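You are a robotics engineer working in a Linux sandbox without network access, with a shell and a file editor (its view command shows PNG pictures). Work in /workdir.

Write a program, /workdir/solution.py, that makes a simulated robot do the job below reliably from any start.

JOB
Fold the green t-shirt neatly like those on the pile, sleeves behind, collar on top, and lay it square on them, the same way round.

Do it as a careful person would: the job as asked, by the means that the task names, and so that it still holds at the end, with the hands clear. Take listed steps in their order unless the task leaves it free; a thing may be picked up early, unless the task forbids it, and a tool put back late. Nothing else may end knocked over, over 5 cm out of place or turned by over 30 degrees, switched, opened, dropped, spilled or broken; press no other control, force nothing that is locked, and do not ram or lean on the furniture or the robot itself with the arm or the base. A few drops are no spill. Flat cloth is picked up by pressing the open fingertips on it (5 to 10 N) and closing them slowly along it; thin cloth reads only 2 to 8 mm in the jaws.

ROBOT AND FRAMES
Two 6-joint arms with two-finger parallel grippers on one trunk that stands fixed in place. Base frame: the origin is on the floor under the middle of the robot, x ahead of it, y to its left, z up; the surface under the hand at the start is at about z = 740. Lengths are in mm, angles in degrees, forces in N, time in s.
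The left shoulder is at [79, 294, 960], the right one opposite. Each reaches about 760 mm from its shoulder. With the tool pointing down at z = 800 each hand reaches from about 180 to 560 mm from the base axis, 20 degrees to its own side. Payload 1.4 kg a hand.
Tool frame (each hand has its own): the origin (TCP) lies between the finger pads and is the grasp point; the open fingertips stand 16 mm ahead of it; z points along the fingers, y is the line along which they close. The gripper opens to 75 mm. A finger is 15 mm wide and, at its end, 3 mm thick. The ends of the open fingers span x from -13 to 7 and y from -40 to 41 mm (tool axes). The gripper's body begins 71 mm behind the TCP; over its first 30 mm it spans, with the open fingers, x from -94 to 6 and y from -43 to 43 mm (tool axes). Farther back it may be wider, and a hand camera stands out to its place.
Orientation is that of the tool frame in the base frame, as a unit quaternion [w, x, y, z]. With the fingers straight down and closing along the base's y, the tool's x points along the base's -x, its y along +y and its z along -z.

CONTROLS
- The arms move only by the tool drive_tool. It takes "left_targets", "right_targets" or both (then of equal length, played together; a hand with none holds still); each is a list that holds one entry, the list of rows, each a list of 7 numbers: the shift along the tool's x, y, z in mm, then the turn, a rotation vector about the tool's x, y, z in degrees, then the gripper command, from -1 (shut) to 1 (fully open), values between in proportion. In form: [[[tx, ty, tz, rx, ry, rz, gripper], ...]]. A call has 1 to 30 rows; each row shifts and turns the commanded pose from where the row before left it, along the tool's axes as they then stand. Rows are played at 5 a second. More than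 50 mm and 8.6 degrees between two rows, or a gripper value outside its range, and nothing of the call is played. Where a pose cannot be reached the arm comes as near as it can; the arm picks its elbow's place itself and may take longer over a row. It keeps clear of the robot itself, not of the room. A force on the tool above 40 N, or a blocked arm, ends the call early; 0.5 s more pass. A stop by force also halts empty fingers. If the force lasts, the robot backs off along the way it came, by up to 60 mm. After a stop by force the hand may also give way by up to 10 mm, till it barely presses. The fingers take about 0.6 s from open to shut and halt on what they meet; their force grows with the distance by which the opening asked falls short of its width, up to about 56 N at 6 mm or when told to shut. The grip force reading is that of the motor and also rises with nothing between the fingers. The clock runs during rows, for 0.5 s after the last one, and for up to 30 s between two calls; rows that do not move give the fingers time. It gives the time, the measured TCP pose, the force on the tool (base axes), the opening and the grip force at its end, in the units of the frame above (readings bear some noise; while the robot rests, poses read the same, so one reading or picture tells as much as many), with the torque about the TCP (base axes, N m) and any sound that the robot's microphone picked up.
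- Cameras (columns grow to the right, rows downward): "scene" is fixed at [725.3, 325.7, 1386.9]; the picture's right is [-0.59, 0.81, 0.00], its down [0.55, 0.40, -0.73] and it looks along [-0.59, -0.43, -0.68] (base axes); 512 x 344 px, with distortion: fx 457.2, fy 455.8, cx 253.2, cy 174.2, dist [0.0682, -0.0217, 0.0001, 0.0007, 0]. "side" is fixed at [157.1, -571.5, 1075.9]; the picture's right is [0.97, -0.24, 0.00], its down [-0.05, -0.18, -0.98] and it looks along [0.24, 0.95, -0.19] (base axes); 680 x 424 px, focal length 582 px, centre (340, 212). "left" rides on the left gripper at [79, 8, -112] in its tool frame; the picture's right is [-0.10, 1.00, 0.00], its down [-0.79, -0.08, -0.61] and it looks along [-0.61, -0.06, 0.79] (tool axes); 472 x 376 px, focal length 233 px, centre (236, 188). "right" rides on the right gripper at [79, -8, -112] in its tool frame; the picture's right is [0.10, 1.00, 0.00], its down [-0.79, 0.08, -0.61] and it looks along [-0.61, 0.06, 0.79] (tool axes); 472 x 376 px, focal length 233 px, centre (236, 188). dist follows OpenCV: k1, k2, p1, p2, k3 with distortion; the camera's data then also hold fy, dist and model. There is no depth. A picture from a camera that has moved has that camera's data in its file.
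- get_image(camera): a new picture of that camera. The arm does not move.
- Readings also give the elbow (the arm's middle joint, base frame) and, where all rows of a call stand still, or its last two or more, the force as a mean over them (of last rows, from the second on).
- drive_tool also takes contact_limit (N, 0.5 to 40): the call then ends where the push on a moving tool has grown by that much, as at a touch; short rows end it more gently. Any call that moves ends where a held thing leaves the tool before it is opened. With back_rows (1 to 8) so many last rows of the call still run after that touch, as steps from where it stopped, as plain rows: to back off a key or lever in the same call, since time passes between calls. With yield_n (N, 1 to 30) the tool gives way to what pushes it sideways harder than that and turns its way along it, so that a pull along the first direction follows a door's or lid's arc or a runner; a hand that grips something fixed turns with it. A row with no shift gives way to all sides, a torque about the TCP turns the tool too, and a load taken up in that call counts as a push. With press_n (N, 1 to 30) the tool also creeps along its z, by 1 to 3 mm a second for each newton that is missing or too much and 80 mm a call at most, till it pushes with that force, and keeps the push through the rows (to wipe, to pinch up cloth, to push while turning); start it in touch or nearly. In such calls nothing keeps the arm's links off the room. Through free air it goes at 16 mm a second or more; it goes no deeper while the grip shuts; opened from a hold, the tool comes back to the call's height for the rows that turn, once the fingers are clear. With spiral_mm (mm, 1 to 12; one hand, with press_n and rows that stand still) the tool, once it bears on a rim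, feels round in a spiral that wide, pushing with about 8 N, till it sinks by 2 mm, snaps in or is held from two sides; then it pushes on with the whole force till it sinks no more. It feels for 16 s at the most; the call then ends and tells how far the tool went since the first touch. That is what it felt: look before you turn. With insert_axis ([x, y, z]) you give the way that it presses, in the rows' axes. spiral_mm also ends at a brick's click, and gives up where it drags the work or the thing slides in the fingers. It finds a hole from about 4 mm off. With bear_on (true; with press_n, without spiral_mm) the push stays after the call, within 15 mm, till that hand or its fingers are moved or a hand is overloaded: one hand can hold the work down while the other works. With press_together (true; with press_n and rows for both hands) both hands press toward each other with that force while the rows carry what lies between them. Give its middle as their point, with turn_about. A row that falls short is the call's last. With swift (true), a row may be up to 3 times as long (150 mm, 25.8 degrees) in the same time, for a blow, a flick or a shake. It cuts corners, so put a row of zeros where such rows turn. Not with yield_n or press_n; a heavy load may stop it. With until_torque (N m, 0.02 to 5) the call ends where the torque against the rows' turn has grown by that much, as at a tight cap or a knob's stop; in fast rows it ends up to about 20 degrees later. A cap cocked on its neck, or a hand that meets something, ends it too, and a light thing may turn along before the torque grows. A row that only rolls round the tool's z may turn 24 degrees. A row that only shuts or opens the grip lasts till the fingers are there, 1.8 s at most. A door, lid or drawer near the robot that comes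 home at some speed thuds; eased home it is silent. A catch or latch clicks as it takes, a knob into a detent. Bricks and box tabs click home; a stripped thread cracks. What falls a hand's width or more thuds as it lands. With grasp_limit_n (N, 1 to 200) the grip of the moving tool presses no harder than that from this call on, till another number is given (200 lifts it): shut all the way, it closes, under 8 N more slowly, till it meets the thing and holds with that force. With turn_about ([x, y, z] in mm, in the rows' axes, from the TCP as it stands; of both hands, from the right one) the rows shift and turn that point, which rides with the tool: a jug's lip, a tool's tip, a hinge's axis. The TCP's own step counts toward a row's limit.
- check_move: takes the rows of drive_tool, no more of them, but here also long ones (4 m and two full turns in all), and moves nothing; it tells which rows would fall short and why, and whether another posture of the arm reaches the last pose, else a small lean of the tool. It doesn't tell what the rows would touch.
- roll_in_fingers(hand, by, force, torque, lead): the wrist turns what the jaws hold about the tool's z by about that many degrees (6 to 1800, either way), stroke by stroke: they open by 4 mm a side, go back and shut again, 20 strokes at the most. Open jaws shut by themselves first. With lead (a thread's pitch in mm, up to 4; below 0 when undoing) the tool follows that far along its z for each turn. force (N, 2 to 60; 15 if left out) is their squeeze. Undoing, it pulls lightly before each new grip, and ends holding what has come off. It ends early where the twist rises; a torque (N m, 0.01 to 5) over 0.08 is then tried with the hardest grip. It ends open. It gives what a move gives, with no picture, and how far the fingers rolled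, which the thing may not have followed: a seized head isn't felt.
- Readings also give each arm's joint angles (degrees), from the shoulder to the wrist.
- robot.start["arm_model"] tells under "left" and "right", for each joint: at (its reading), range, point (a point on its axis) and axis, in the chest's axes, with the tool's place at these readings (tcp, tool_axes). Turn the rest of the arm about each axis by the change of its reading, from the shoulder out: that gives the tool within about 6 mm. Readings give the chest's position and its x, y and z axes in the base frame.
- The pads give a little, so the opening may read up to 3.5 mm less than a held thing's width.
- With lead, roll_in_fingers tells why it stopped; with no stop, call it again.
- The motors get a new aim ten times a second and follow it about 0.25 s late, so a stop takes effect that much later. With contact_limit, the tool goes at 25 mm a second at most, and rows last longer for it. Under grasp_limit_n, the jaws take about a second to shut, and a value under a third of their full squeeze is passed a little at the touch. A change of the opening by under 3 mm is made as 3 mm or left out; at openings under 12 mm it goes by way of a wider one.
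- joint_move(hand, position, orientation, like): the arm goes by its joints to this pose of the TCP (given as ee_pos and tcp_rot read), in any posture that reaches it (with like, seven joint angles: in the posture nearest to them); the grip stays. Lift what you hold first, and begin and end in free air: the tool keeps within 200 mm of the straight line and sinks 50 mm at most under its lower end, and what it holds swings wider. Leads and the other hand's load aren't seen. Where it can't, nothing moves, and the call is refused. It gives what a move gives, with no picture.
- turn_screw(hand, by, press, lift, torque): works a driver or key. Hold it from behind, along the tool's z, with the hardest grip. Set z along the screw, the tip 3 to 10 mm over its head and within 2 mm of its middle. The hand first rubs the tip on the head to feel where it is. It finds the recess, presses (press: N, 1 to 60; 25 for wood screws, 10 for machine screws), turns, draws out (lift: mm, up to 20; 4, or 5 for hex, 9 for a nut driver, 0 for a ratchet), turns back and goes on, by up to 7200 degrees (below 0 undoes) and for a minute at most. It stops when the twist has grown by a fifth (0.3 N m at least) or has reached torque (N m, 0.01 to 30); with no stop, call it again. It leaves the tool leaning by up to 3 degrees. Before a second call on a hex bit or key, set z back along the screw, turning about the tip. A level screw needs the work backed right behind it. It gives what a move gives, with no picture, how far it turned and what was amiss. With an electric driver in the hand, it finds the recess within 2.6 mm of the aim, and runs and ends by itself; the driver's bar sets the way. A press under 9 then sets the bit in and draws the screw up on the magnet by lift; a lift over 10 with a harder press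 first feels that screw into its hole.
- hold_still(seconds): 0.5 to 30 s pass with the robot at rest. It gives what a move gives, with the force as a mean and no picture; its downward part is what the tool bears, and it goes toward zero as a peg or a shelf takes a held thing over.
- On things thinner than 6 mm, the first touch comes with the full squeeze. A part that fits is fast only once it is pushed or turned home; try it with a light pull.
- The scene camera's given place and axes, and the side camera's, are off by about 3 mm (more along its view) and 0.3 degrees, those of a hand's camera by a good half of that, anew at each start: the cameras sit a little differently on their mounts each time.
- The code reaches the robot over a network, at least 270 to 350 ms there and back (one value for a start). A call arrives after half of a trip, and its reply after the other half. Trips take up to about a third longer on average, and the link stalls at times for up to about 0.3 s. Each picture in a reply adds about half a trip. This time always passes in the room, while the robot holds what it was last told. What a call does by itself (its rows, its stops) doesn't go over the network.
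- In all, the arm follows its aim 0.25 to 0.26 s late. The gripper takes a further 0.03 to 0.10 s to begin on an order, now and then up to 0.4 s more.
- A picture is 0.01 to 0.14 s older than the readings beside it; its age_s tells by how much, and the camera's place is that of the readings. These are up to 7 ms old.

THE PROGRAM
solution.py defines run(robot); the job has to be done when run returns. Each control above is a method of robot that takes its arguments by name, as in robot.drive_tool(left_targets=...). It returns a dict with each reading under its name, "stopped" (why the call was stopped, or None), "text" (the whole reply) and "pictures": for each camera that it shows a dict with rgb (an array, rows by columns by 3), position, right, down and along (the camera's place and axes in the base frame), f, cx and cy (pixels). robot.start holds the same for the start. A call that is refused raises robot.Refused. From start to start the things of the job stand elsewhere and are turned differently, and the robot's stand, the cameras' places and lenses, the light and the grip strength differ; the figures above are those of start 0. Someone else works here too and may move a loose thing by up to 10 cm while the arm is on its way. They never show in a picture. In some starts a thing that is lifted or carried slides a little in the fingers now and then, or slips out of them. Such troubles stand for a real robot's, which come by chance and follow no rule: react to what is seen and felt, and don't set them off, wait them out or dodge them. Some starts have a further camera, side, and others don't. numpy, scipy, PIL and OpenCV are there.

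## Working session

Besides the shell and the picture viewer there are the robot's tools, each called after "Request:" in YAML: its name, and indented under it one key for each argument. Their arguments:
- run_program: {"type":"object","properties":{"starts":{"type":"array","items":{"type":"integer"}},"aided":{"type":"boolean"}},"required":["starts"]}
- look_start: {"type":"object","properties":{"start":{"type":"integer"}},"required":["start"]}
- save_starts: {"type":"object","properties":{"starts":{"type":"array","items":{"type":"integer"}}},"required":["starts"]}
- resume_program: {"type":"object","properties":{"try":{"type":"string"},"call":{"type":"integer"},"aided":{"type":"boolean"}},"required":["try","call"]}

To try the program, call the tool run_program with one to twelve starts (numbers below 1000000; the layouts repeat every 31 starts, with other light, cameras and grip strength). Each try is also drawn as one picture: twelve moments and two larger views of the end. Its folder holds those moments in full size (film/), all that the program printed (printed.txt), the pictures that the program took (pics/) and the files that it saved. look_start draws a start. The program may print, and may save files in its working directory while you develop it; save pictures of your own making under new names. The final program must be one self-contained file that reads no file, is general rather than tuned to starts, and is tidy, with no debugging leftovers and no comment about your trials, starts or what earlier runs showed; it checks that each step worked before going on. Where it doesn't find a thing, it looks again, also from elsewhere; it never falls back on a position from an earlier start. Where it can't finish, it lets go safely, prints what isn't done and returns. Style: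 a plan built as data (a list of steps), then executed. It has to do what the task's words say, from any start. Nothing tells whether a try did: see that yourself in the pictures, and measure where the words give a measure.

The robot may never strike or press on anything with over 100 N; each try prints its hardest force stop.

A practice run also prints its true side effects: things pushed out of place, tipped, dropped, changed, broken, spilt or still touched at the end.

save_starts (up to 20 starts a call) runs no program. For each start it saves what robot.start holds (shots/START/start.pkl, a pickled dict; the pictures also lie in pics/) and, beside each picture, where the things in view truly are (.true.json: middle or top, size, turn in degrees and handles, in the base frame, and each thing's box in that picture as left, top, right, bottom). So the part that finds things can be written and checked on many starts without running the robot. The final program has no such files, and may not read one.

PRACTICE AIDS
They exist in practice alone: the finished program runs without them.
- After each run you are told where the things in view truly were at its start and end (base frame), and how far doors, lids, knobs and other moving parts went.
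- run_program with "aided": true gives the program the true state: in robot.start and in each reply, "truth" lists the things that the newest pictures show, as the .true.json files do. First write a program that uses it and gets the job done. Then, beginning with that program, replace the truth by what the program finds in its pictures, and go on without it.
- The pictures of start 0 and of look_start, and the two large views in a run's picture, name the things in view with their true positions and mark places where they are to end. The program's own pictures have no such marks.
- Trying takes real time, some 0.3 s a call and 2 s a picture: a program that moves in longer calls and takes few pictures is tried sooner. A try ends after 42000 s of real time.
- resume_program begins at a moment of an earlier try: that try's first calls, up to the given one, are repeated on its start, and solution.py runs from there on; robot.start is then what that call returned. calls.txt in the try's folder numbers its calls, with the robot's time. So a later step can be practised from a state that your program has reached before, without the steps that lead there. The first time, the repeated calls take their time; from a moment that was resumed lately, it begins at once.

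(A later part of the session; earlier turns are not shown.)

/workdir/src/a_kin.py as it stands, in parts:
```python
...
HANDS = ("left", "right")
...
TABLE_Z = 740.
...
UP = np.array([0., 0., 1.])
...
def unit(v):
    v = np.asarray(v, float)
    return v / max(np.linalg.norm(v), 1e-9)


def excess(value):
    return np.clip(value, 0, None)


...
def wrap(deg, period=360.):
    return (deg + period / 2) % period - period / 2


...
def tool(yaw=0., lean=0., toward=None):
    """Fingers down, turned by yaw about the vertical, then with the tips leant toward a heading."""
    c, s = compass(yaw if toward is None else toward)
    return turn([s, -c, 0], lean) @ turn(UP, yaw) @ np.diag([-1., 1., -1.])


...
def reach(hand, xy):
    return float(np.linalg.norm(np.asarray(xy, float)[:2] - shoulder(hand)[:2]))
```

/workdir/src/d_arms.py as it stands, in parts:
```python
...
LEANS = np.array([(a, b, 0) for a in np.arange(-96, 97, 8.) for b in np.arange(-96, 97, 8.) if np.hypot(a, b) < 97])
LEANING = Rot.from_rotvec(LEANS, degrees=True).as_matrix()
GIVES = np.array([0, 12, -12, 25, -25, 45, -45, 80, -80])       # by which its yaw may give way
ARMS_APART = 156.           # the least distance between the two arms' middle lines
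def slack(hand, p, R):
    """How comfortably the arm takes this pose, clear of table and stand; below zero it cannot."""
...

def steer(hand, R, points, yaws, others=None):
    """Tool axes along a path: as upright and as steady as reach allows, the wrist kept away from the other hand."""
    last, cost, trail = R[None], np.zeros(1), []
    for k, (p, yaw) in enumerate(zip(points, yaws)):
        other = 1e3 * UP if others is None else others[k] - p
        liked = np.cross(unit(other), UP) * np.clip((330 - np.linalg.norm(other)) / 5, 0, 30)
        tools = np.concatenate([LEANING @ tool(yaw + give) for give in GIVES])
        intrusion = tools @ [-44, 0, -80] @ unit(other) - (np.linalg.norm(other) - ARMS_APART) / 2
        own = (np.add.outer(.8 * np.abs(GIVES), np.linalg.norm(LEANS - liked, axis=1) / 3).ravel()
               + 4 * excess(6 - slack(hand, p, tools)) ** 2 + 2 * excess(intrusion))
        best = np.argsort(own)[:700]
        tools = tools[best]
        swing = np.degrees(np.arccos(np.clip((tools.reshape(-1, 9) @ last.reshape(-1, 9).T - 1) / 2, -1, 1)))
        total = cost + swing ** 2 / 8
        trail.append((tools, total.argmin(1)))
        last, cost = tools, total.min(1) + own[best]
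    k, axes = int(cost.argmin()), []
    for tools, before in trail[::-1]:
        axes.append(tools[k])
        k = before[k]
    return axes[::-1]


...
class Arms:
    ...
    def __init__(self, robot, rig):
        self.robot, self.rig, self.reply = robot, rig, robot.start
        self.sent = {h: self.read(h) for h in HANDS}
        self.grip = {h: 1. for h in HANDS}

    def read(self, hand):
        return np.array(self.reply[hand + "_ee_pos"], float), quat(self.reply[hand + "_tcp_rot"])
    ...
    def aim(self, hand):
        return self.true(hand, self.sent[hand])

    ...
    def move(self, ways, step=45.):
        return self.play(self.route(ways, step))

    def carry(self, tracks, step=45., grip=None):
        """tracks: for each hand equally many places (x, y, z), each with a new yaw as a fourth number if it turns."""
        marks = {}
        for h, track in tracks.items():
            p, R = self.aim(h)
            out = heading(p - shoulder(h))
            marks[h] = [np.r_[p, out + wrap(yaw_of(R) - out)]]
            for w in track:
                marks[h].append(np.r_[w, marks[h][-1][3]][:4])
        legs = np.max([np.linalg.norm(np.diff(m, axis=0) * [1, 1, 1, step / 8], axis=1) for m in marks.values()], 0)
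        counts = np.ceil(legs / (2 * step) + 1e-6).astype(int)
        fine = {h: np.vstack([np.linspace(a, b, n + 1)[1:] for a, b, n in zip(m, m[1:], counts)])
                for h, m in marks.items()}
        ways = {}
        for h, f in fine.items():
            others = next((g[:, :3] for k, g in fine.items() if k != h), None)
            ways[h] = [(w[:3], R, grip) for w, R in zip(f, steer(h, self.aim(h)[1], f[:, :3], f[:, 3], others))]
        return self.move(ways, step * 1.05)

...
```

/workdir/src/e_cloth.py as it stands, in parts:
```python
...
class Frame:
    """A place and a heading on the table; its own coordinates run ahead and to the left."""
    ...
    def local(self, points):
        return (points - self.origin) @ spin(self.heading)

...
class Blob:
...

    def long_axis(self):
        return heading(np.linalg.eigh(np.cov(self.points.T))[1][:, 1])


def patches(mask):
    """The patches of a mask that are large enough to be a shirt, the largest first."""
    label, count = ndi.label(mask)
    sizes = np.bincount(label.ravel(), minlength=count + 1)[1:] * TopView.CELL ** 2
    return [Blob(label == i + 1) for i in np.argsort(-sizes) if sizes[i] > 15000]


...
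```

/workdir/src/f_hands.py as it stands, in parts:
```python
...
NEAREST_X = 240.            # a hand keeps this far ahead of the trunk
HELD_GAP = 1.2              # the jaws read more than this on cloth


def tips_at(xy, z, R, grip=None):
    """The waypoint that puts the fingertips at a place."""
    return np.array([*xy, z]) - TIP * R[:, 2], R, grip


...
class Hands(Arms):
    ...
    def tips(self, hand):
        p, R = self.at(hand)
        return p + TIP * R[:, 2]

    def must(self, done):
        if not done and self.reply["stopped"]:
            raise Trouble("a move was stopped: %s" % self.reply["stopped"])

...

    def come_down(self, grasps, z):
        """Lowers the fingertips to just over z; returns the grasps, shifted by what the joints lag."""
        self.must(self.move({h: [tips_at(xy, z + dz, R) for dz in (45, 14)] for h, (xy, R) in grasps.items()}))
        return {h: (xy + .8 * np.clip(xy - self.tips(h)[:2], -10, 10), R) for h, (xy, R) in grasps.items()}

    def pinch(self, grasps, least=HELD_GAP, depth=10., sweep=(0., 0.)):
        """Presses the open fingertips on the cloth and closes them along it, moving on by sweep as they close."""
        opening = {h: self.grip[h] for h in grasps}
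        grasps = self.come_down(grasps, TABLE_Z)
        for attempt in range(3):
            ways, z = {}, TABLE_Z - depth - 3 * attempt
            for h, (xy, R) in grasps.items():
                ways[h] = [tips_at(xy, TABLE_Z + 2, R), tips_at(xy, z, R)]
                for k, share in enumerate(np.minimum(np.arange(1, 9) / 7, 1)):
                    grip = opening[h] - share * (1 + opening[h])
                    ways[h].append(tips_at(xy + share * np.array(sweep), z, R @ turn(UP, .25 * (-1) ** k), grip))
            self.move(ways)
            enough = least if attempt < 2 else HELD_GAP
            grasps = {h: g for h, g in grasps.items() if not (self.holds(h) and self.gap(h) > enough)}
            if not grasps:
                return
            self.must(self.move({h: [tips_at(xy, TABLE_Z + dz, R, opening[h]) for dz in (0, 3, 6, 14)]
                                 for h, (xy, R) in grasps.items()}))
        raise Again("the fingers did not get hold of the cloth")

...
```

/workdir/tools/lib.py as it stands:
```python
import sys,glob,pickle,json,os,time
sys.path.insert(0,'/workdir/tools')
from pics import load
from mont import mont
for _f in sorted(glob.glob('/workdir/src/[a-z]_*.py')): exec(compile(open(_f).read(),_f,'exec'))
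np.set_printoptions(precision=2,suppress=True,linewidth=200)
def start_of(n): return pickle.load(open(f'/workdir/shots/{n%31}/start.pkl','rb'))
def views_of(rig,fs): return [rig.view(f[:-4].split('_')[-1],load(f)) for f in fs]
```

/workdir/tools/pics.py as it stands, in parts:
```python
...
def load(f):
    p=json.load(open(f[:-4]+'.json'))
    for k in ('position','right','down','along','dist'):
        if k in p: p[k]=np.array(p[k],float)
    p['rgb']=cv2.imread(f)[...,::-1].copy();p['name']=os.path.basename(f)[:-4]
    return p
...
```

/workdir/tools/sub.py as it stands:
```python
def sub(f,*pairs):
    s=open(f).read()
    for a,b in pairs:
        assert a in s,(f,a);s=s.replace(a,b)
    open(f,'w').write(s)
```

View /workdir/v/a.png

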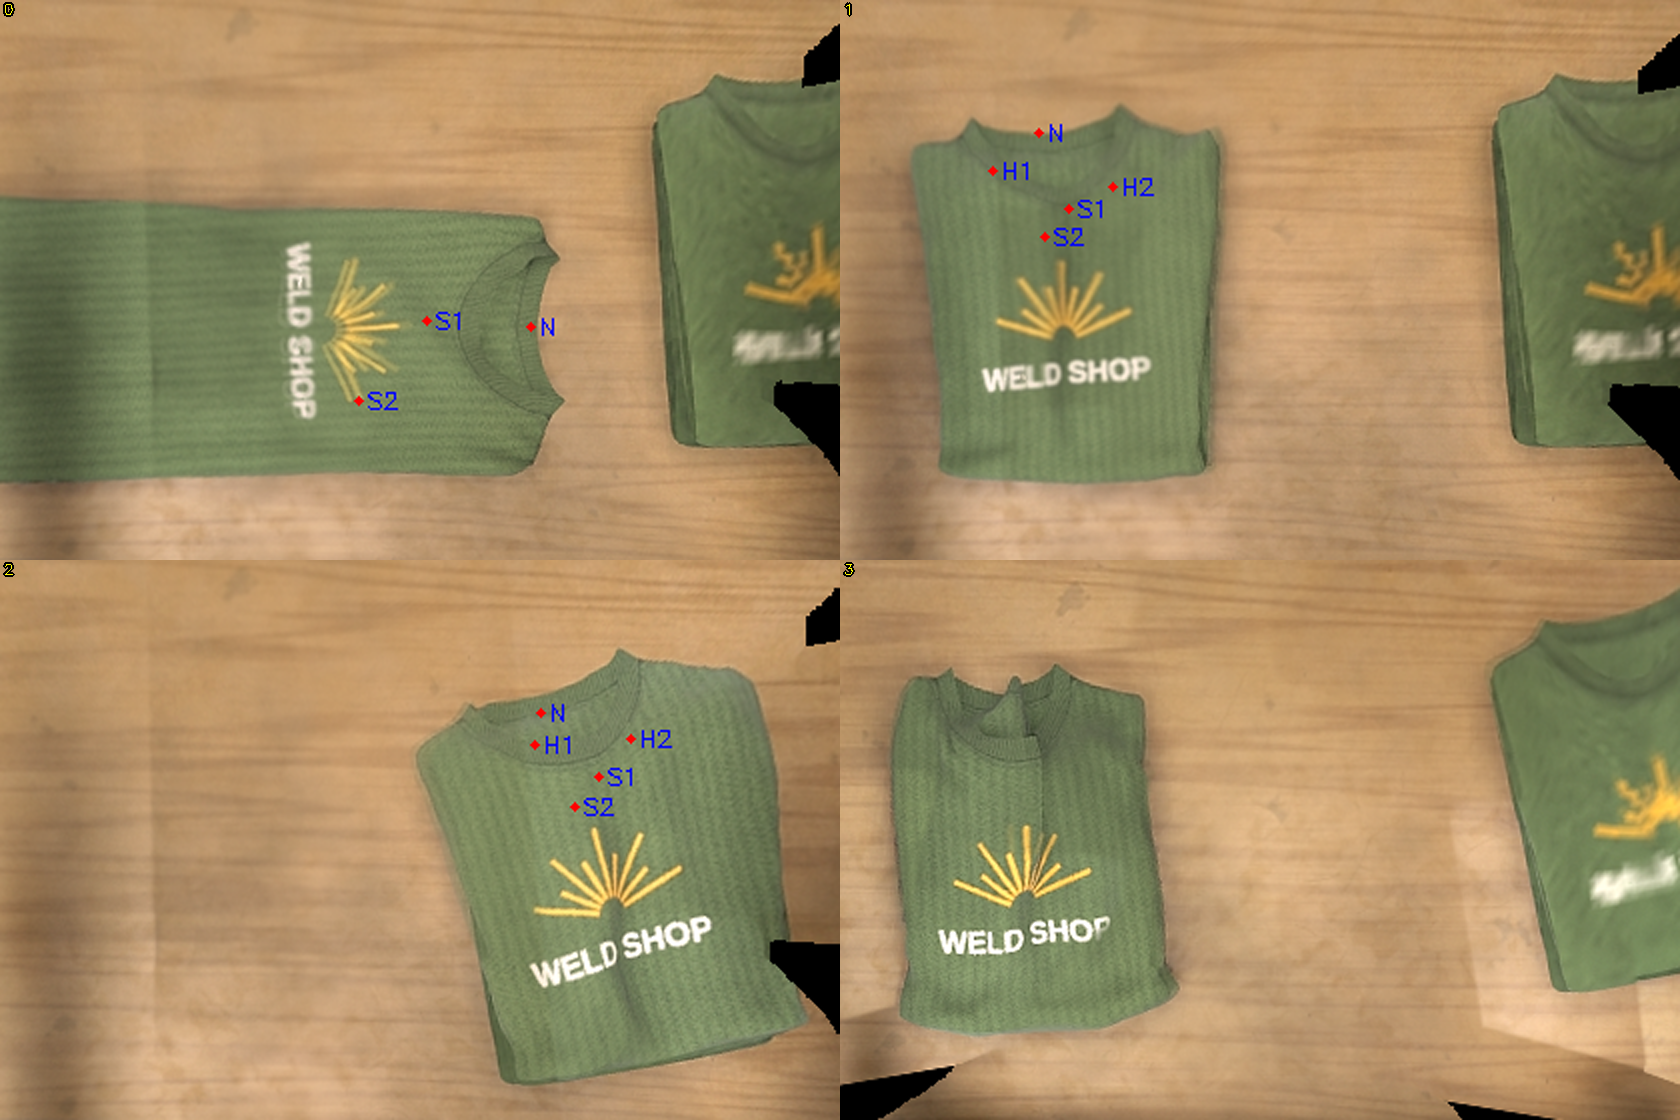

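```bash
cd /workdir && cut -c1-230 runs/023_start0/log.txt | head -24; echo; for s in 323 341; do grep -A17 "== fold_across" runs/029_start$s/log.txt | cut -c1-200; grep '^packet' runs/029_start$s/log.txt | head -1; done; echo; cut -c1-230 runs/025_start0/log.txt | sed -n '10,30p'
```

```text
resumed 017_start0 154.8 [[2, 0, -1], [4, 0, -2]] {'left': 1.0, 'right': 1.0}
156.7s real   1 rows 4  | l [376, 394, 1090] lean 16 err [4, -2, -2] F [2, 1, 1] gap 75.0
pinch right [330, 165] asked 0 yaw 0 lean 20.0
158.8s real   1 rows 6  | r [325, 166, 854] lean 23 err [1, 1, -1] F [-6, -12, -3] gap 75.0
160.4s real  10 rows 4  | r [326, 169, 763] lean 20 err [1, 4, 18] F [2, 8, 6] gap 75.0
163.3s real  63 rows 8  | r [329, 174, 763] lean 21 err [4, 9, 18] F [4, 10, 5] gap 6.7
165.8s real  56 rows 6  | r [332, 157, 769] lean 44 err [2, 2, -1] F [4, 5, -2] gap 6.5
check every row is in reach
pinch left [502, 165] asked 0 yaw 0 lean 0
168.0s real  52 rows 5  | l [501, 164, 859] lean 0 err [-1, -1, 3] F [-12, 4, -2] gap 75.0
169.6s real  46 rows 4  | l [506, 160, 762] lean 1 err [5, -5, 16] F [3, -1, 6] gap 75.0
172.5s real  74 rows 8  | l [505, 162, 763] lean 0 err [4, -3, 16] F [4, -2, 5] gap 5.9
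174.6s real  52 rows 4  | l [503, 135, 871] lean 23 err [-1, 5, -9] F [2, 0, -2] gap 5.7 | r [330, 118, 879] lean 40 err [2, 3, -1] F [5, 5, 0] gap 6.5
178.4s real  73 rows 10  | l [513, 91, 1090] lean 33 err [-1, -3, -10] F [1, -2, 0] gap 5.5 | r [386, -35, 1098] lean 40 err [0, -1, -2] F [-8, -2, -7] gap 6.3
182.8s real  88 rows 11  | l [627, 207, 1132] lean 47 err [-3, -3, -3] F [-2, -1, -2] gap 5.5 | r [627, 33, 1133] lean 74 err [-3, 3, -2] F [1, 2, 1] gap 6.3
TRUTH [[623, 196, 809], [658, 105, 843], [641, 130, 878], [619, 146, 894]] [681, 154, 809] 0.07 1155.0
187.9s real  94 rows 13  | l [307, 208, 782] lean 18 err [7, -2, 4] F [3, 0, -1] gap 5.5 | r [305, 34, 784] lean 36 err [5, 4, 6] F [-1, -2, 2] gap 6.3
190.6s real  42 rows 5  | l [298, 210, 845] lean 17 err [-2, 0, -3] F [-1, 0, -3] gap 37.4 | r [300, 27, 842] lean 35 err [0, -3, -6] F [-1, -5, -1] gap 37.2
193.7s real   2 rows 11  | l [406, 263, 1097] lean 17 err [0, -2, 1] F [-5, -1, -6] gap 74.5 | r [398, -253, 1088] lean 14 err [2, 1, -6] F [0, -1, -2] gap 75.0
195.9s real   1 rows 2  | l [397, 199, 1125] lean 26 err [0, 1, 1] F [-8, -2, -7] gap 74.5 | r [391, -203, 1113] lean 24 err [2, -2, -4] F [-2, 1, -3] gap 75.0
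198.1s real   1 rows 2  | l [384, 97, 1122] lean 25 err [-3, 2, 3] F [-5, 2, -6] gap 74.5 | r [381, -106, 1111] lean 22 err [-2, -2, -1] F [-6, -2, -6] gap 75.0
TRUTH [[590, 207, 743], [573, 87, 742], [551, 131, 749], [523, 156, 748]] [627, 161, 742] 0.29 778.0
wall 799

== fold_across
pile [485, -453] 13 L352 W277 neck3 fill0.97
strip [418, 114] -89 L679 W285 neck13 fill0.97 [[125, -141], [146, -142], [129, -146]]
c135 179s r2 n2     
c136 181s r2 n6      | r [335, 133, 862] l11 e[-2, -2, 1] F[-10, -13, -1] g74.7
c138 183s r2 n3      | r [340, 136, 779] l10 e[3, 1, 10] F[-4, -8, 2] g74.7
c139 186s r64 n10      | r [340, 138, 767] l10 e[5, 4, 21] F[-2, -4, 6] g7.8
pinched [('right', [340, 136], 1, [3, 3], 7.8)]
c140 188s r53 n6      | r [343, 129, 772] l45 e[3, 3, 2] F[3, 4, 0] g4.7
c141 190s r59 n6      | l [498, 142, 863] l0 e[-2, 2, 1] F[1, -1, 0] g74.7
c142 192s r37 n3      | l [504, 139, 778] l1 e[4, 0, 8] F[-1, 0, 2] g74.7
c143 195s r69 n10      | l [500, 138, 760] l1 e[4, -1, 14] F[-3, 0, 4] g6.8
pinched [('left', [500, 140], 1, [1, -2], 6.8)]
c144 196s r40 n4      | l [500, 109, 869] l22 e[-5, 5, -11] F[6, -2, 0] g6.8 | r [340, 82, 870] l39 e[3, -3, -11] F[1, 1, -3] g5.0
c145 201s r99 n18      | l [608, 237, 1132] l50 e[-4, -7, -3] F[-13, -5, -8] g6.8 | r [604, 81, 1126] l84 e[-8, 5, -9] F[-12, -4, -4] g4.7
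c147 206s r85 n13      | l [288, 242, 781] l33 e[6, -2, 3] F[2, -1, 3] g6.5 | r [289, 84, 788] l50 e[7, 8, 10] F[3, 1, 3] g4.7
c148 207s r36 n5      | l [280, 241, 844] l33 e[-2, -3, -4] F[0, -1, -3] g37.5 | r [280, 73, 839] l47 e[-2, -3, -9] F[2, 3, -3] g37.8
c149 211s r5 n12      | r [311, -588, 1063] l14 e[1, 2, 0] F[-4, 7, -6] g74.7
packet [432, 176] 5 L361 W253 neck7 fill0.96 [[132, -131], [126, -126], [125, -128]]
== fold_across
pile [492, -438] 5 L349 W276 neck3 fill0.97
strip [416, 111] -89 L663 W277 neck41 fill1.00 [[132, -143], [140, -138], [134, -142]]
c134 186s r2 n2     
c135 188s r1 n6      | r [328, 144, 863] l17 e[-4, -3, 3] F[-2, 0, -1] g74.9
c137 191s r4 n3      | r [333, 148, 780] l15 e[1, 1, 11] F[0, -2, 2] g74.9
c138 194s r61 n10      | r [335, 149, 763] l16 e[4, 3, 17] F[0, 0, 4] g6.7
pinched [('right', [336, 147], 1, [4, 2], 6.7)]
c139 196s r53 n5      | r [337, 138, 768] l44 e[1, 1, -2] F[3, 5, -3] g6.1
c140 198s r59 n6      | l [494, 148, 866] l0 e[-2, 0, 5] F[-12, 3, -1] g75.1
c141 199s r40 n3      | l [500, 145, 780] l1 e[4, -3, 10] F[1, -1, 2] g75.1
c142 202s r78 n10      | l [496, 148, 762] l1 e[4, -3, 16] F[-8, 2, 5] g6.1
pinched [('left', [496, 148], 1, [0, -1], 6.1)]
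c143 204s r39 n4      | l [499, 118, 872] l23 e[-2, 5, -8] F[5, -1, -2] g6.1 | r [332, 94, 871] l39 e[-1, -3, -9] F[-1, -1, -4] g5.9
c144 209s r106 n20      | l [609, 241, 1132] l50 e[-3, -3, -3] F[-14, -4, -8] g5.2 | r [606, 77, 1128] l84 e[-6, 1, -7] F[-13, -5, -6] g5.8
c146 213s r76 n13      | l [293, 245, 783] l33 e[12, 1, 4] F[1, -2, 6] g5.0 | r [288, 79, 787] l50 e[5, 3, 9] F[2, 0, 3] g5.8
c147 215s r23 n5      | l [280, 242, 846] l33 e[-2, -3, -2] F[0, -1, -3] g37.1 | r [281, 72, 842] l48 e[-1, -4, -6] F[0, 0, -3] g37.8
c148 218s r3 n12      | r [312, -599, 1062] l15 e[1, 0, 1] F[1, -1, -1] g74.9
packet [441, 157] -3 L364 W265 neck44 fill0.99 [[128, -127], [132, -128], [136, -149]]

PILE {38: array([ 441., -244.,   13.]), 37: array([ 443., -235.,   10.])}
218.1s real   2 rows 10  | l [289, 222, 868] lean 21 err [3, 2, 3] F [1, 0, 2] gap 56.4 | r [287, 27, 867] lean 21 err [0, -6, 2] F [-4, -4, -2] gap 56.0
220.0s real  11 rows 5  | l [291, 220, 763] lean 21 err [4, 0, 12] F [-2, 2, 18] gap 56.6 | r [291, 34, 763] lean 22 err [4, 2, 12] F [-2, -3, 8] gap 56.0
223.6s real  73 rows 9  | l [315, 214, 763] lean 23 err [10, -5, 12] F [-6, 0, 14] gap 7.2 | r [307, 41, 764] lean 23 err [2, 9, 13] F [-4, -3, 4] gap 7.2
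227.5s real  69 rows 10  | l [470, 164, 1050] lean 32 err [0, 4, 0] F [-10, 2, -6] gap 6.8 | r [467, -20, 1051] lean 28 err [-3, 0, 1] F [-2, -1, -2] gap 6.7
231.7s real  65 rows 12  | l [592, -112, 1170] lean 82 err [0, 5, -10] F [-12, 9, -9] gap 6.7 | r [629, -291, 1176] lean 67 err [-2, 1, -4] F [-11, 3, -9] gap 6.7
TRUTH [[608, -182, 861], [649, -225, 885], [622, -211, 926], [600, -191, 946]] [666, -178, 862] 0.07 1196.0
236.8s real  82 rows 14  | l [274, -192, 829] lean 54 err [9, 0, 12] F [2, 0, 1] gap 6.7 | r [311, -367, 818] lean 16 err [6, 1, 1] F [4, -1, -1] gap 6.5
239.7s real  34 rows 5  | l [269, -189, 880] lean 52 err [4, 4, -7] F [-2, 6, -3] gap 37.6 | r [304, -368, 881] lean 15 err [-2, 0, -6] F [0, 1, -2] gap 37.4
242.7s real   2 rows 11  | l [409, 264, 1090] lean 16 err [3, -1, -5] F [-2, -1, -4] gap 74.7 | r [396, -255, 1093] lean 15 err [0, -1, 0] F [-4, 0, -5] gap 75.0
244.9s real   1 rows 2  | l [400, 198, 1121] lean 26 err [4, 0, -2] F [4, 1, 3] gap 74.7 | r [389, -205, 1116] lean 24 err [0, -3, -2] F [0, -2, 0] gap 75.0
247.2s real   1 rows 2  | l [386, 96, 1124] lean 25 err [0, 1, 4] F [-7, 1, -7] gap 74.7 | r [381, -105, 1111] lean 22 err [-1, -1, 0] F [-4, -2, -5] gap 75.0
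TRUTH [[575, -174, 790], [582, -271, 790], [544, -238, 794], [514, -214, 788]] [607, -181, 781] 0.3 816.0
251.0s real   2 rows 6  | r [358, -301, 1080] lean 15 err [4, 3, -1] F [2, 0, 1] gap 75.0
PILE {38: array([ 441., -244.,   13.]), 37: array([ 443., -235.,   10.])}
wall 463
```

```bash
cd /workdir && grep -l press_n runs/*/solution.py exp/* 2>/dev/null; for d in $(grep -l press_n runs/*/solution.py | head -8); do d=$(dirname $d); echo "== $d"; grep -n press_n $d/solution.py | cut -c1-220; tail -22 $d/printed.txt | cut -c1-170; done | head -120
```

```text
runs/006_start0/solution.py
== runs/006_start0
117:    b.play({h: [(*b.cmd[h], open_)] * 6 for h in T}, press_n=force)
120:    b.play({h: [(*b.cmd[h], g) for g in np.linspace(open_, -1, 9)[1:]] + [(*b.cmd[h], -1)] for h in T}, press_n=force)
rows 13 real 2.3 clock 3.3 None []
   right [ 378.5 -284.5 1089.8] err [ 1.2  0.4 -5.1] [-0.3  0.8 -0.2] F [0.2, 1.9, -3.1] gap 75.0 0.1
rows 4 real 1.1 clock 5.0 None []
   left [415. 265. 830.] err [-4.1 -1.8  2.5] [-0.2 -0.  -0. ] F [-1.9, -0.6, 0.6] gap 75.0 0.1
rows 3 real 4.4 clock 6.4 None []
   left [415. 265. 766.] err [ 4.3 -2.   5.9] [-0.3 -0.8  0. ] F [0.2, -1.4, 3.7] gap 75.0 0.1
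rows 6 real 19.5 clock 8.4 None []
   left [415. 265. 766.] err [ 3.5 -1.7 -9.1] [-0.3 -0.8  0.1] F [-1.7, -0.8, 4.7] gap 75.0 0.0
rows 9 real 50.3 clock 12.7 None []
   left [418.5 263.3 756.9] err [ 1.1 -6.6 -0.8] [-2.1 -0.2 -0.1] F [-0.5, -1.7, 9.4] gap 5.9 55.8
rows 4 real 26.3 clock 14.8 None []
   left [415. 300. 900.] err [ -6.   -2.4 -26. ] [1.2 2.4 0.3] F [-1.0, -0.2, -5.1] gap 5.9 55.7
TRUTH [[333.0, 199.0, 741.0], [448.0, 89.0, 745.0], [301.0, 125.0, 744.0], [414.0, 296.0, 866.0]] [536.0, 117.0, 741.0] 0.23 898.0
rows 6 real 29.7 clock 18.7 None []
   left [ 415.  300. 1150.] err [  2.4  -6.4 -28.2] [1.6 3.1 0.3] F [-1.3, 0.3, -6.2] gap 5.9 55.7
TRUTH [[293.0, 255.0, 741.0], [437.0, 207.0, 746.0], [290.0, 168.0, 745.0], [423.0, 293.0, 1122.0]] [461.0, 335.0, 837.0] 0.15 1157.0
!! slack left -13.263264067665546 [400, 250, 1430]
rows 7 real 34.2 clock 22.8 None ["left hand out of reach, approached as far as the arm can: row 7 (row 7: the arm can't take that pose from this posture; short by 39.0 m
   left [ 400.  250. 1430.] err [  4.6  -7.  -62.5] [2.2 7.8 0.8] F [1.1, 1.4, 0.3] gap 5.9 56.3
TRUTH [[294.0, 234.0, 931.0], [416.0, 181.0, 745.0], [432.0, 262.0, 789.0], [405.0, 240.0, 1376.0]] [457.0, 284.0, 1104.0] 0.09 1411.0
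```

```bash
cd /workdir && cat tools/dry.py | head -150; cat tools/sub.py
```

```text
"""dry.py layout... : runs the dev build of solution.py against a fake robot and a fake world"""
import sys,os,pickle,time,numpy as np,cv2,io,contextlib
from scipy.spatial.transform import Rotation as Rot
src=open('/workdir/solution.py').read();LAY=pickle.load(open('/workdir/layouts.pkl','rb'));S=pickle.load(open('/workdir/shapes.pkl','rb'))
for n in map(int,sys.argv[1:]) if sys.argv[1:] else sorted(LAY):
    d=f'/tmp/dry/x_start{n}';os.makedirs(d,exist_ok=True);os.chdir(d);open('log.txt','w')
    G={'__name__':'sol'};exec(compile(src,'solution.py','exec'),G);L=LAY[n%31];spin=G['spin'];step=G['STEP']
    st=pickle.load(open(f'/workdir/shots/{n%31}/start.pkl','rb'));W=dict(shirt=L['heap'].copy(),pile=L['pile'].copy(),awake=0)
    class Fake:
        class Refused(Exception): pass
        start=dict(st);clock=0
        pose={h:(np.array(st[h+'_ee_pos'],float),G['quat'](st[h+'_tcp_rot'])) for h in G['HANDS']};gap={'left':75,'right':75}
        def reply(s,text=''):
            r=dict(s.start,clock=s.clock,stopped=None,text=text)
            for h,(p,R) in s.pose.items():
                q=Rot.from_matrix(R).as_quat();r[h+'_ee_pos']=list(p);r[h+'_tcp_rot']=[q[3],*q[:3]];r[h+'_finger_gap']=s.gap[h]
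            return r
        def drive_tool(s,**k):
            m=3 if k.get('swift') else 1;was=dict(s.pose)
            for h in G['HANDS']:
                if h+'_targets' not in k: continue
                rows=k[h+'_targets'][0];assert 1<=len(rows)<=30
                for r in rows:
                    assert np.linalg.norm(r[:3])<=50*m and np.linalg.norm(r[3:6])<=8.6*m and -1<=r[6]<=1,r
                    p,R=s.pose[h];s.pose[h]=(p+R@r[:3],R@Rot.from_rotvec(r[3:6],degrees=True).as_matrix());s.gap[h]=max(6,37.5*(1+r[6]))
            s.clock+=.2*len(rows)+.8
            if min(s.gap.values())<10: W['awake']+=.2*len(rows)+.8
            (p0,R0),(p1,R1)=was['right'],s.pose['right'];t0,t1=p0+16*R0[:,2],p1+16*R1[:,2]
            if step[0] in('fetch_pile','make_room') and max(t0[2],t1[2])<765: W['pile']+=[*(t1-t0)[:2],G['yaw_of'](R1)-G['yaw_of'](R0)]
            if step[0]=='return_pile' and max(t0[2],t1[2])<748: y=G['yaw_of'](R1)-90;W['pile']=np.r_[t1[:2]-148*G['compass'](y+90),y]
            return s.reply()
        def hold_still(s,seconds): s.clock+=seconds;return s.reply()
        def get_image(s,camera): return dict(stopped=None,text='',clock=s.clock,pictures={camera:st['pictures'][camera]})
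    def top(self,views,table,z=743):
        c=W['pile'];self.cloth=G['footprint'](c[:2]+S['pile']@spin(c[2]).T)
        if W['shirt'] is not None: self.cloth|=G['footprint'](W['shirt'])
        self.seen=np.ones_like(self.cloth);self.print=G['footprint'](G['Frame'](c[:2] if W['shirt'] is None else W['shirt'].mean(0),0).box(50,100))
    G['TopView'].__init__=top
    G['Rig'].fit=lambda self,V:(self.x.__setitem__(slice(0,4),L['table']),.9)[1]
    H=G['Hands'];span,tips,release,haul=H.span,H.tips,H.release,H.haul
    H.span=lambda s:min(span(s),556 if step[0]=='spread' else 640)
    H.tips=lambda s,h:np.maximum(tips(s,h),[-1e9,-1e9,779 if step[0] in('fetch_pile','make_room') else 0])
    def hauled(s,tracks):
        a={h:s.tips(h)[:2] for h in tracks};haul(s,tracks)
        if step[0]=='draw_heap_near':
            sh=s.tips('right')[:2]-a['right'];ax=ax0=G['heading'](W['shirt'].mean(0)-a['right'])
            for _ in range(8): ax-=np.degrees(G['compass'](ax+90)@sh/8/350)
            W['shirt']=a['right']+sh+(W['shirt']-a['right'])@spin(ax-ax0).T
        if step[0]=='fold_sides' and list(tracks)==['left']: W['shirt']=S['dragged']+s.tips('left')[:2]-[440,570]
    def released(s,*hands,**k):
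        m=(s.at('left')[0]+s.at('right')[0])[:2]/2;release(s,*hands,**k);W['awake']+=5
        W['shirt']={'spread':S['body']+m-[690,130],'fold_sides':S['strip']+m-[288,150],'fold_across':S['packet']+m-[300,120],'stack':None}.get(step[0],W['shirt'])
    H.haul,H.release=hauled,released
    t=time.time();f=Fake();o=io.StringIO()
    with contextlib.redirect_stdout(o): G['run'](f)
    flags=[];cur=''
    import re
    for l in open('log.txt'):
        if l.startswith('=='): cur=l[3:-1]
        flags+=['%s:%s %s'%(cur,l.split()[0],m) for m in re.findall(r'(?:NEAR|SLACK|LOWX|DIP) -?\d+',l)]
    flags=[x for x in flags if 'DIP 877' not in x and 'SLACK -1' != x[-8:]]
    print(n,'sim',round(f.clock),'awake',round(W['awake']),'cpu',round(time.time()-t),flags,re.sub(r'(span|strip|packet) [^;]*;','',o.getvalue()).strip()[-330:],flush=True)
def sub(f,*pairs):
    s=open(f).read()
    for a,b in pairs:
        assert a in s,(f,a);s=s.replace(a,b)
    open(f,'w').write(s)
```

```bash
cd /workdir
python3 - <<'E'
import sys; sys.path.insert(0,'tools')
from sub import sub
sub('src/d_arms.py',
('''def steer(hand, R, points, yaws, others=None):
    """Tool axes along a path: as upright and as steady as reach allows, the wrist kept away from the other hand."""
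    last, cost, trail = R[None], np.zeros(1), []
    for k, (p, yaw) in enumerate(zip(points, yaws)):
        other = 1e3 * UP if others is None else others[k] - p
        liked = np.cross(unit(other), UP) * np.clip((330 - np.linalg.norm(other)) / 5, 0, 30)
        tools = np.concatenate([LEANING @ tool(yaw + give) for give in GIVES])
        intrusion = tools @ [-44, 0, -80] @ unit(other) - (np.linalg.norm(other) - ARMS_APART) / 2
        own = (np.add.outer(.8 * np.abs(GIVES), np.linalg.norm(LEANS - liked, axis=1) / 3).ravel()
               + 4 * excess(6 - slack(hand, p, tools)) ** 2 + 2 * excess(intrusion))
''','''def steer(hand, R, points, yaws, others=None, slant=0.):
    """Tool axes along a path, as upright and as steady as reach allows. Where the other hand carries too,
    the cloth's line between them keeps the direction in the fingers that it had when pinched at this slant."""
    last, cost, trail = R[None], np.zeros(1), []
    for k, (p, yaw) in enumerate(zip(points, yaws)):
        tools = np.concatenate([LEANING @ tool(yaw + give) for give in GIVES])
        own = (np.add.outer(.8 * np.abs(GIVES), np.linalg.norm(LEANS, axis=1) / 3).ravel()
               + 4 * excess(6 - slack(hand, p, tools)) ** 2)
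        if others is not None:
            line, span = unit(others[k] - p), np.linalg.norm(others[k] - p)
            askew = np.degrees(np.arccos(np.clip(tools @ (line @ tool(yaw, slant)) @ line, -1, 1)))
            own += askew * 150 / span + 2 * excess(tools @ [-44, 0, -80] @ line - (span - ARMS_APART) / 2 - 30)
'''),
("        self.grip = {h: 1. for h in HANDS}\n","        self.grip = {h: 1. for h in HANDS}\n        self.slant = {h: 0. for h in HANDS}\n"),
("            ways[h] = [(w[:3], R, grip) for w, R in zip(f, steer(h, self.aim(h)[1], f[:, :3], f[:, 3], others))]",
 "            axes = steer(h, self.aim(h)[1], f[:, :3], f[:, 3], others, self.slant[h])\n            ways[h] = [(w[:3], R, grip) for w, R in zip(f, axes)]"))
sub('src/f_hands.py',
('''    def come_down(self, grasps, z):
        """Lowers the fingertips to just over z; returns the grasps, shifted by what the joints lag."""
        self.must(self.move({h: [tips_at(xy, z + dz, R) for dz in (45, 14)] for h, (xy, R) in grasps.items()}))
        return {h: (xy + .8 * np.clip(xy - self.tips(h)[:2], -10, 10), R) for h, (xy, R) in grasps.items()}

    def pinch(self, grasps, least=HELD_GAP, depth=10., sweep=(0., 0.)):
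        """Presses the open fingertips on the cloth and closes them along it, moving on by sweep as they close."""
        opening = {h: self.grip[h] for h in grasps}
        grasps = self.come_down(grasps, TABLE_Z)
        for attempt in range(3):
            ways, z = {}, TABLE_Z - depth - 3 * attempt
            for h, (xy, R) in grasps.items():
                ways[h] = [tips_at(xy, TABLE_Z + 2, R), tips_at(xy, z, R)]
''','''    def pinch(self, grasps, least=HELD_GAP, sweep=(0., 0.)):
        """Presses the open fingertips on the cloth and closes them along it, moving on by sweep as they close."""
        opening = {h: self.grip[h] for h in grasps}
        touch = {h: TABLE_Z + 3 - min(FINGERTIPS @ R[2]) for h, (_, R) in grasps.items()}
        self.slant.update({h: -np.degrees(np.arcsin(R[2, 0])) for h, (_, R) in grasps.items()})
        self.must(self.move({h: [tips_at(xy, touch[h] + dz, R) for dz in (40, 9)] for h, (xy, R) in grasps.items()}))
        grasps = {h: (xy + .8 * np.clip(xy - self.tips(h)[:2], -10, 10), R) for h, (xy, R) in grasps.items()}
        for attempt in range(3):
            ways = {}
            for h, (xy, R) in grasps.items():
                # The farther an arm is stretched, the softer it is, and the deeper it has to aim.
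                z = touch[h] - np.clip((reach(h, xy) / 100) ** 2, 5, 15) * (1 + attempt / 4)
                ways[h] = [tips_at(xy, step, R) for step in np.linspace(touch[h] + 9, z, 4)[1:]]
'''),
("tips_at(xy, TABLE_Z + dz, R, opening[h]) for dz in (0, 3, 6, 14)]","tips_at(xy, touch[h] + dz, R, opening[h]) for dz in (-3, 0, 3, 9)]"),
("HELD_GAP = 1.2              # the jaws read more than this on cloth\n","HELD_GAP = 1.2              # the jaws read more than this on cloth\nFINGERTIPS = np.array([(x, y, 0.) for x in (-13, 7) for y in (-30, 30)])\n"),
("        return Frame" if False else "HELD_GAP = 1.2","HELD_GAP = 1.2"))
sub('src/e_cloth.py',
('''    def long_axis(self):''','''    def bends(self, arm=8):
        """By how many degrees the rim turns at each of its points; above zero at corners that jut out."""
        ahead, behind = np.roll(self.rim, -arm, 0) - self.rim, self.rim - np.roll(self.rim, arm, 0)
        return wrap(np.degrees(np.arctan2(*ahead.T[::-1]) - np.arctan2(*behind.T[::-1])))

    def long_axis(self):'''))
E
python3 - <<'E'
import sys; sys.path.insert(0,'tools')
from lib import *
for s,n,b in ((323,'02_spread',([334,424],-99)),(323,'03_fold_sides',([337,505],-99)),(341,'02_spread',([322,407],-96)),(341,'03_fold_sides',([319,620],-96))):
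    z=np.load(f'runs/029_start{s}/top{n}.npz'); B=patches(z['cloth'])
    B=max(B,key=lambda b:b.middle[1]); b=Frame(*b); L=b.local(B.rim); t=B.bends()
    k=(L[:,0]>520)&(L[:,1]>20)&(L[:,1]<330)
    pk=k&(t>=ndi.maximum_filter1d(t,13,mode='wrap'))&(t>20)
    print(s,n,[(L[i].round().tolist(),round(t[i])) for i in np.flatnonzero(pk)], 'sum',round(t.sum()/8))
E
```

```text
323 02_spread [([610.0, 85.0], 21), ([612.0, 87.0], 21), ([643.0, 197.0], 74), ([602.0, 276.0], 32)] sum 360
323 03_fold_sides [([639.0, 62.0], 27), ([683.0, 170.0], 75), ([650.0, 278.0], 28), ([649.0, 280.0], 28), ([639.0, 319.0], 21), ([639.0, 321.0], 21), ([638.0, 323.0], 21)] sum 360
341 02_spread [([577.0, 73.0], 36), ([563.0, 122.0], 21), ([563.0, 124.0], 21), ([563.0, 126.0], 21), ([563.0, 128.0], 21), ([563.0, 130.0], 21), ([562.0, 132.0], 21), ([562.0, 156.0], 37), ([562.0, 158.0], 37), ([561.0, 160.0], 37), ([561.0, 162.0], 37), ([561.0, 164.0], 37)] sum 360
341 03_fold_sides [([651.0, 124.0], 21), ([650.0, 126.0], 21), ([650.0, 128.0], 21), ([650.0, 130.0], 21), ([648.0, 170.0], 77), ([644.0, 242.0], 45)] sum 360
```

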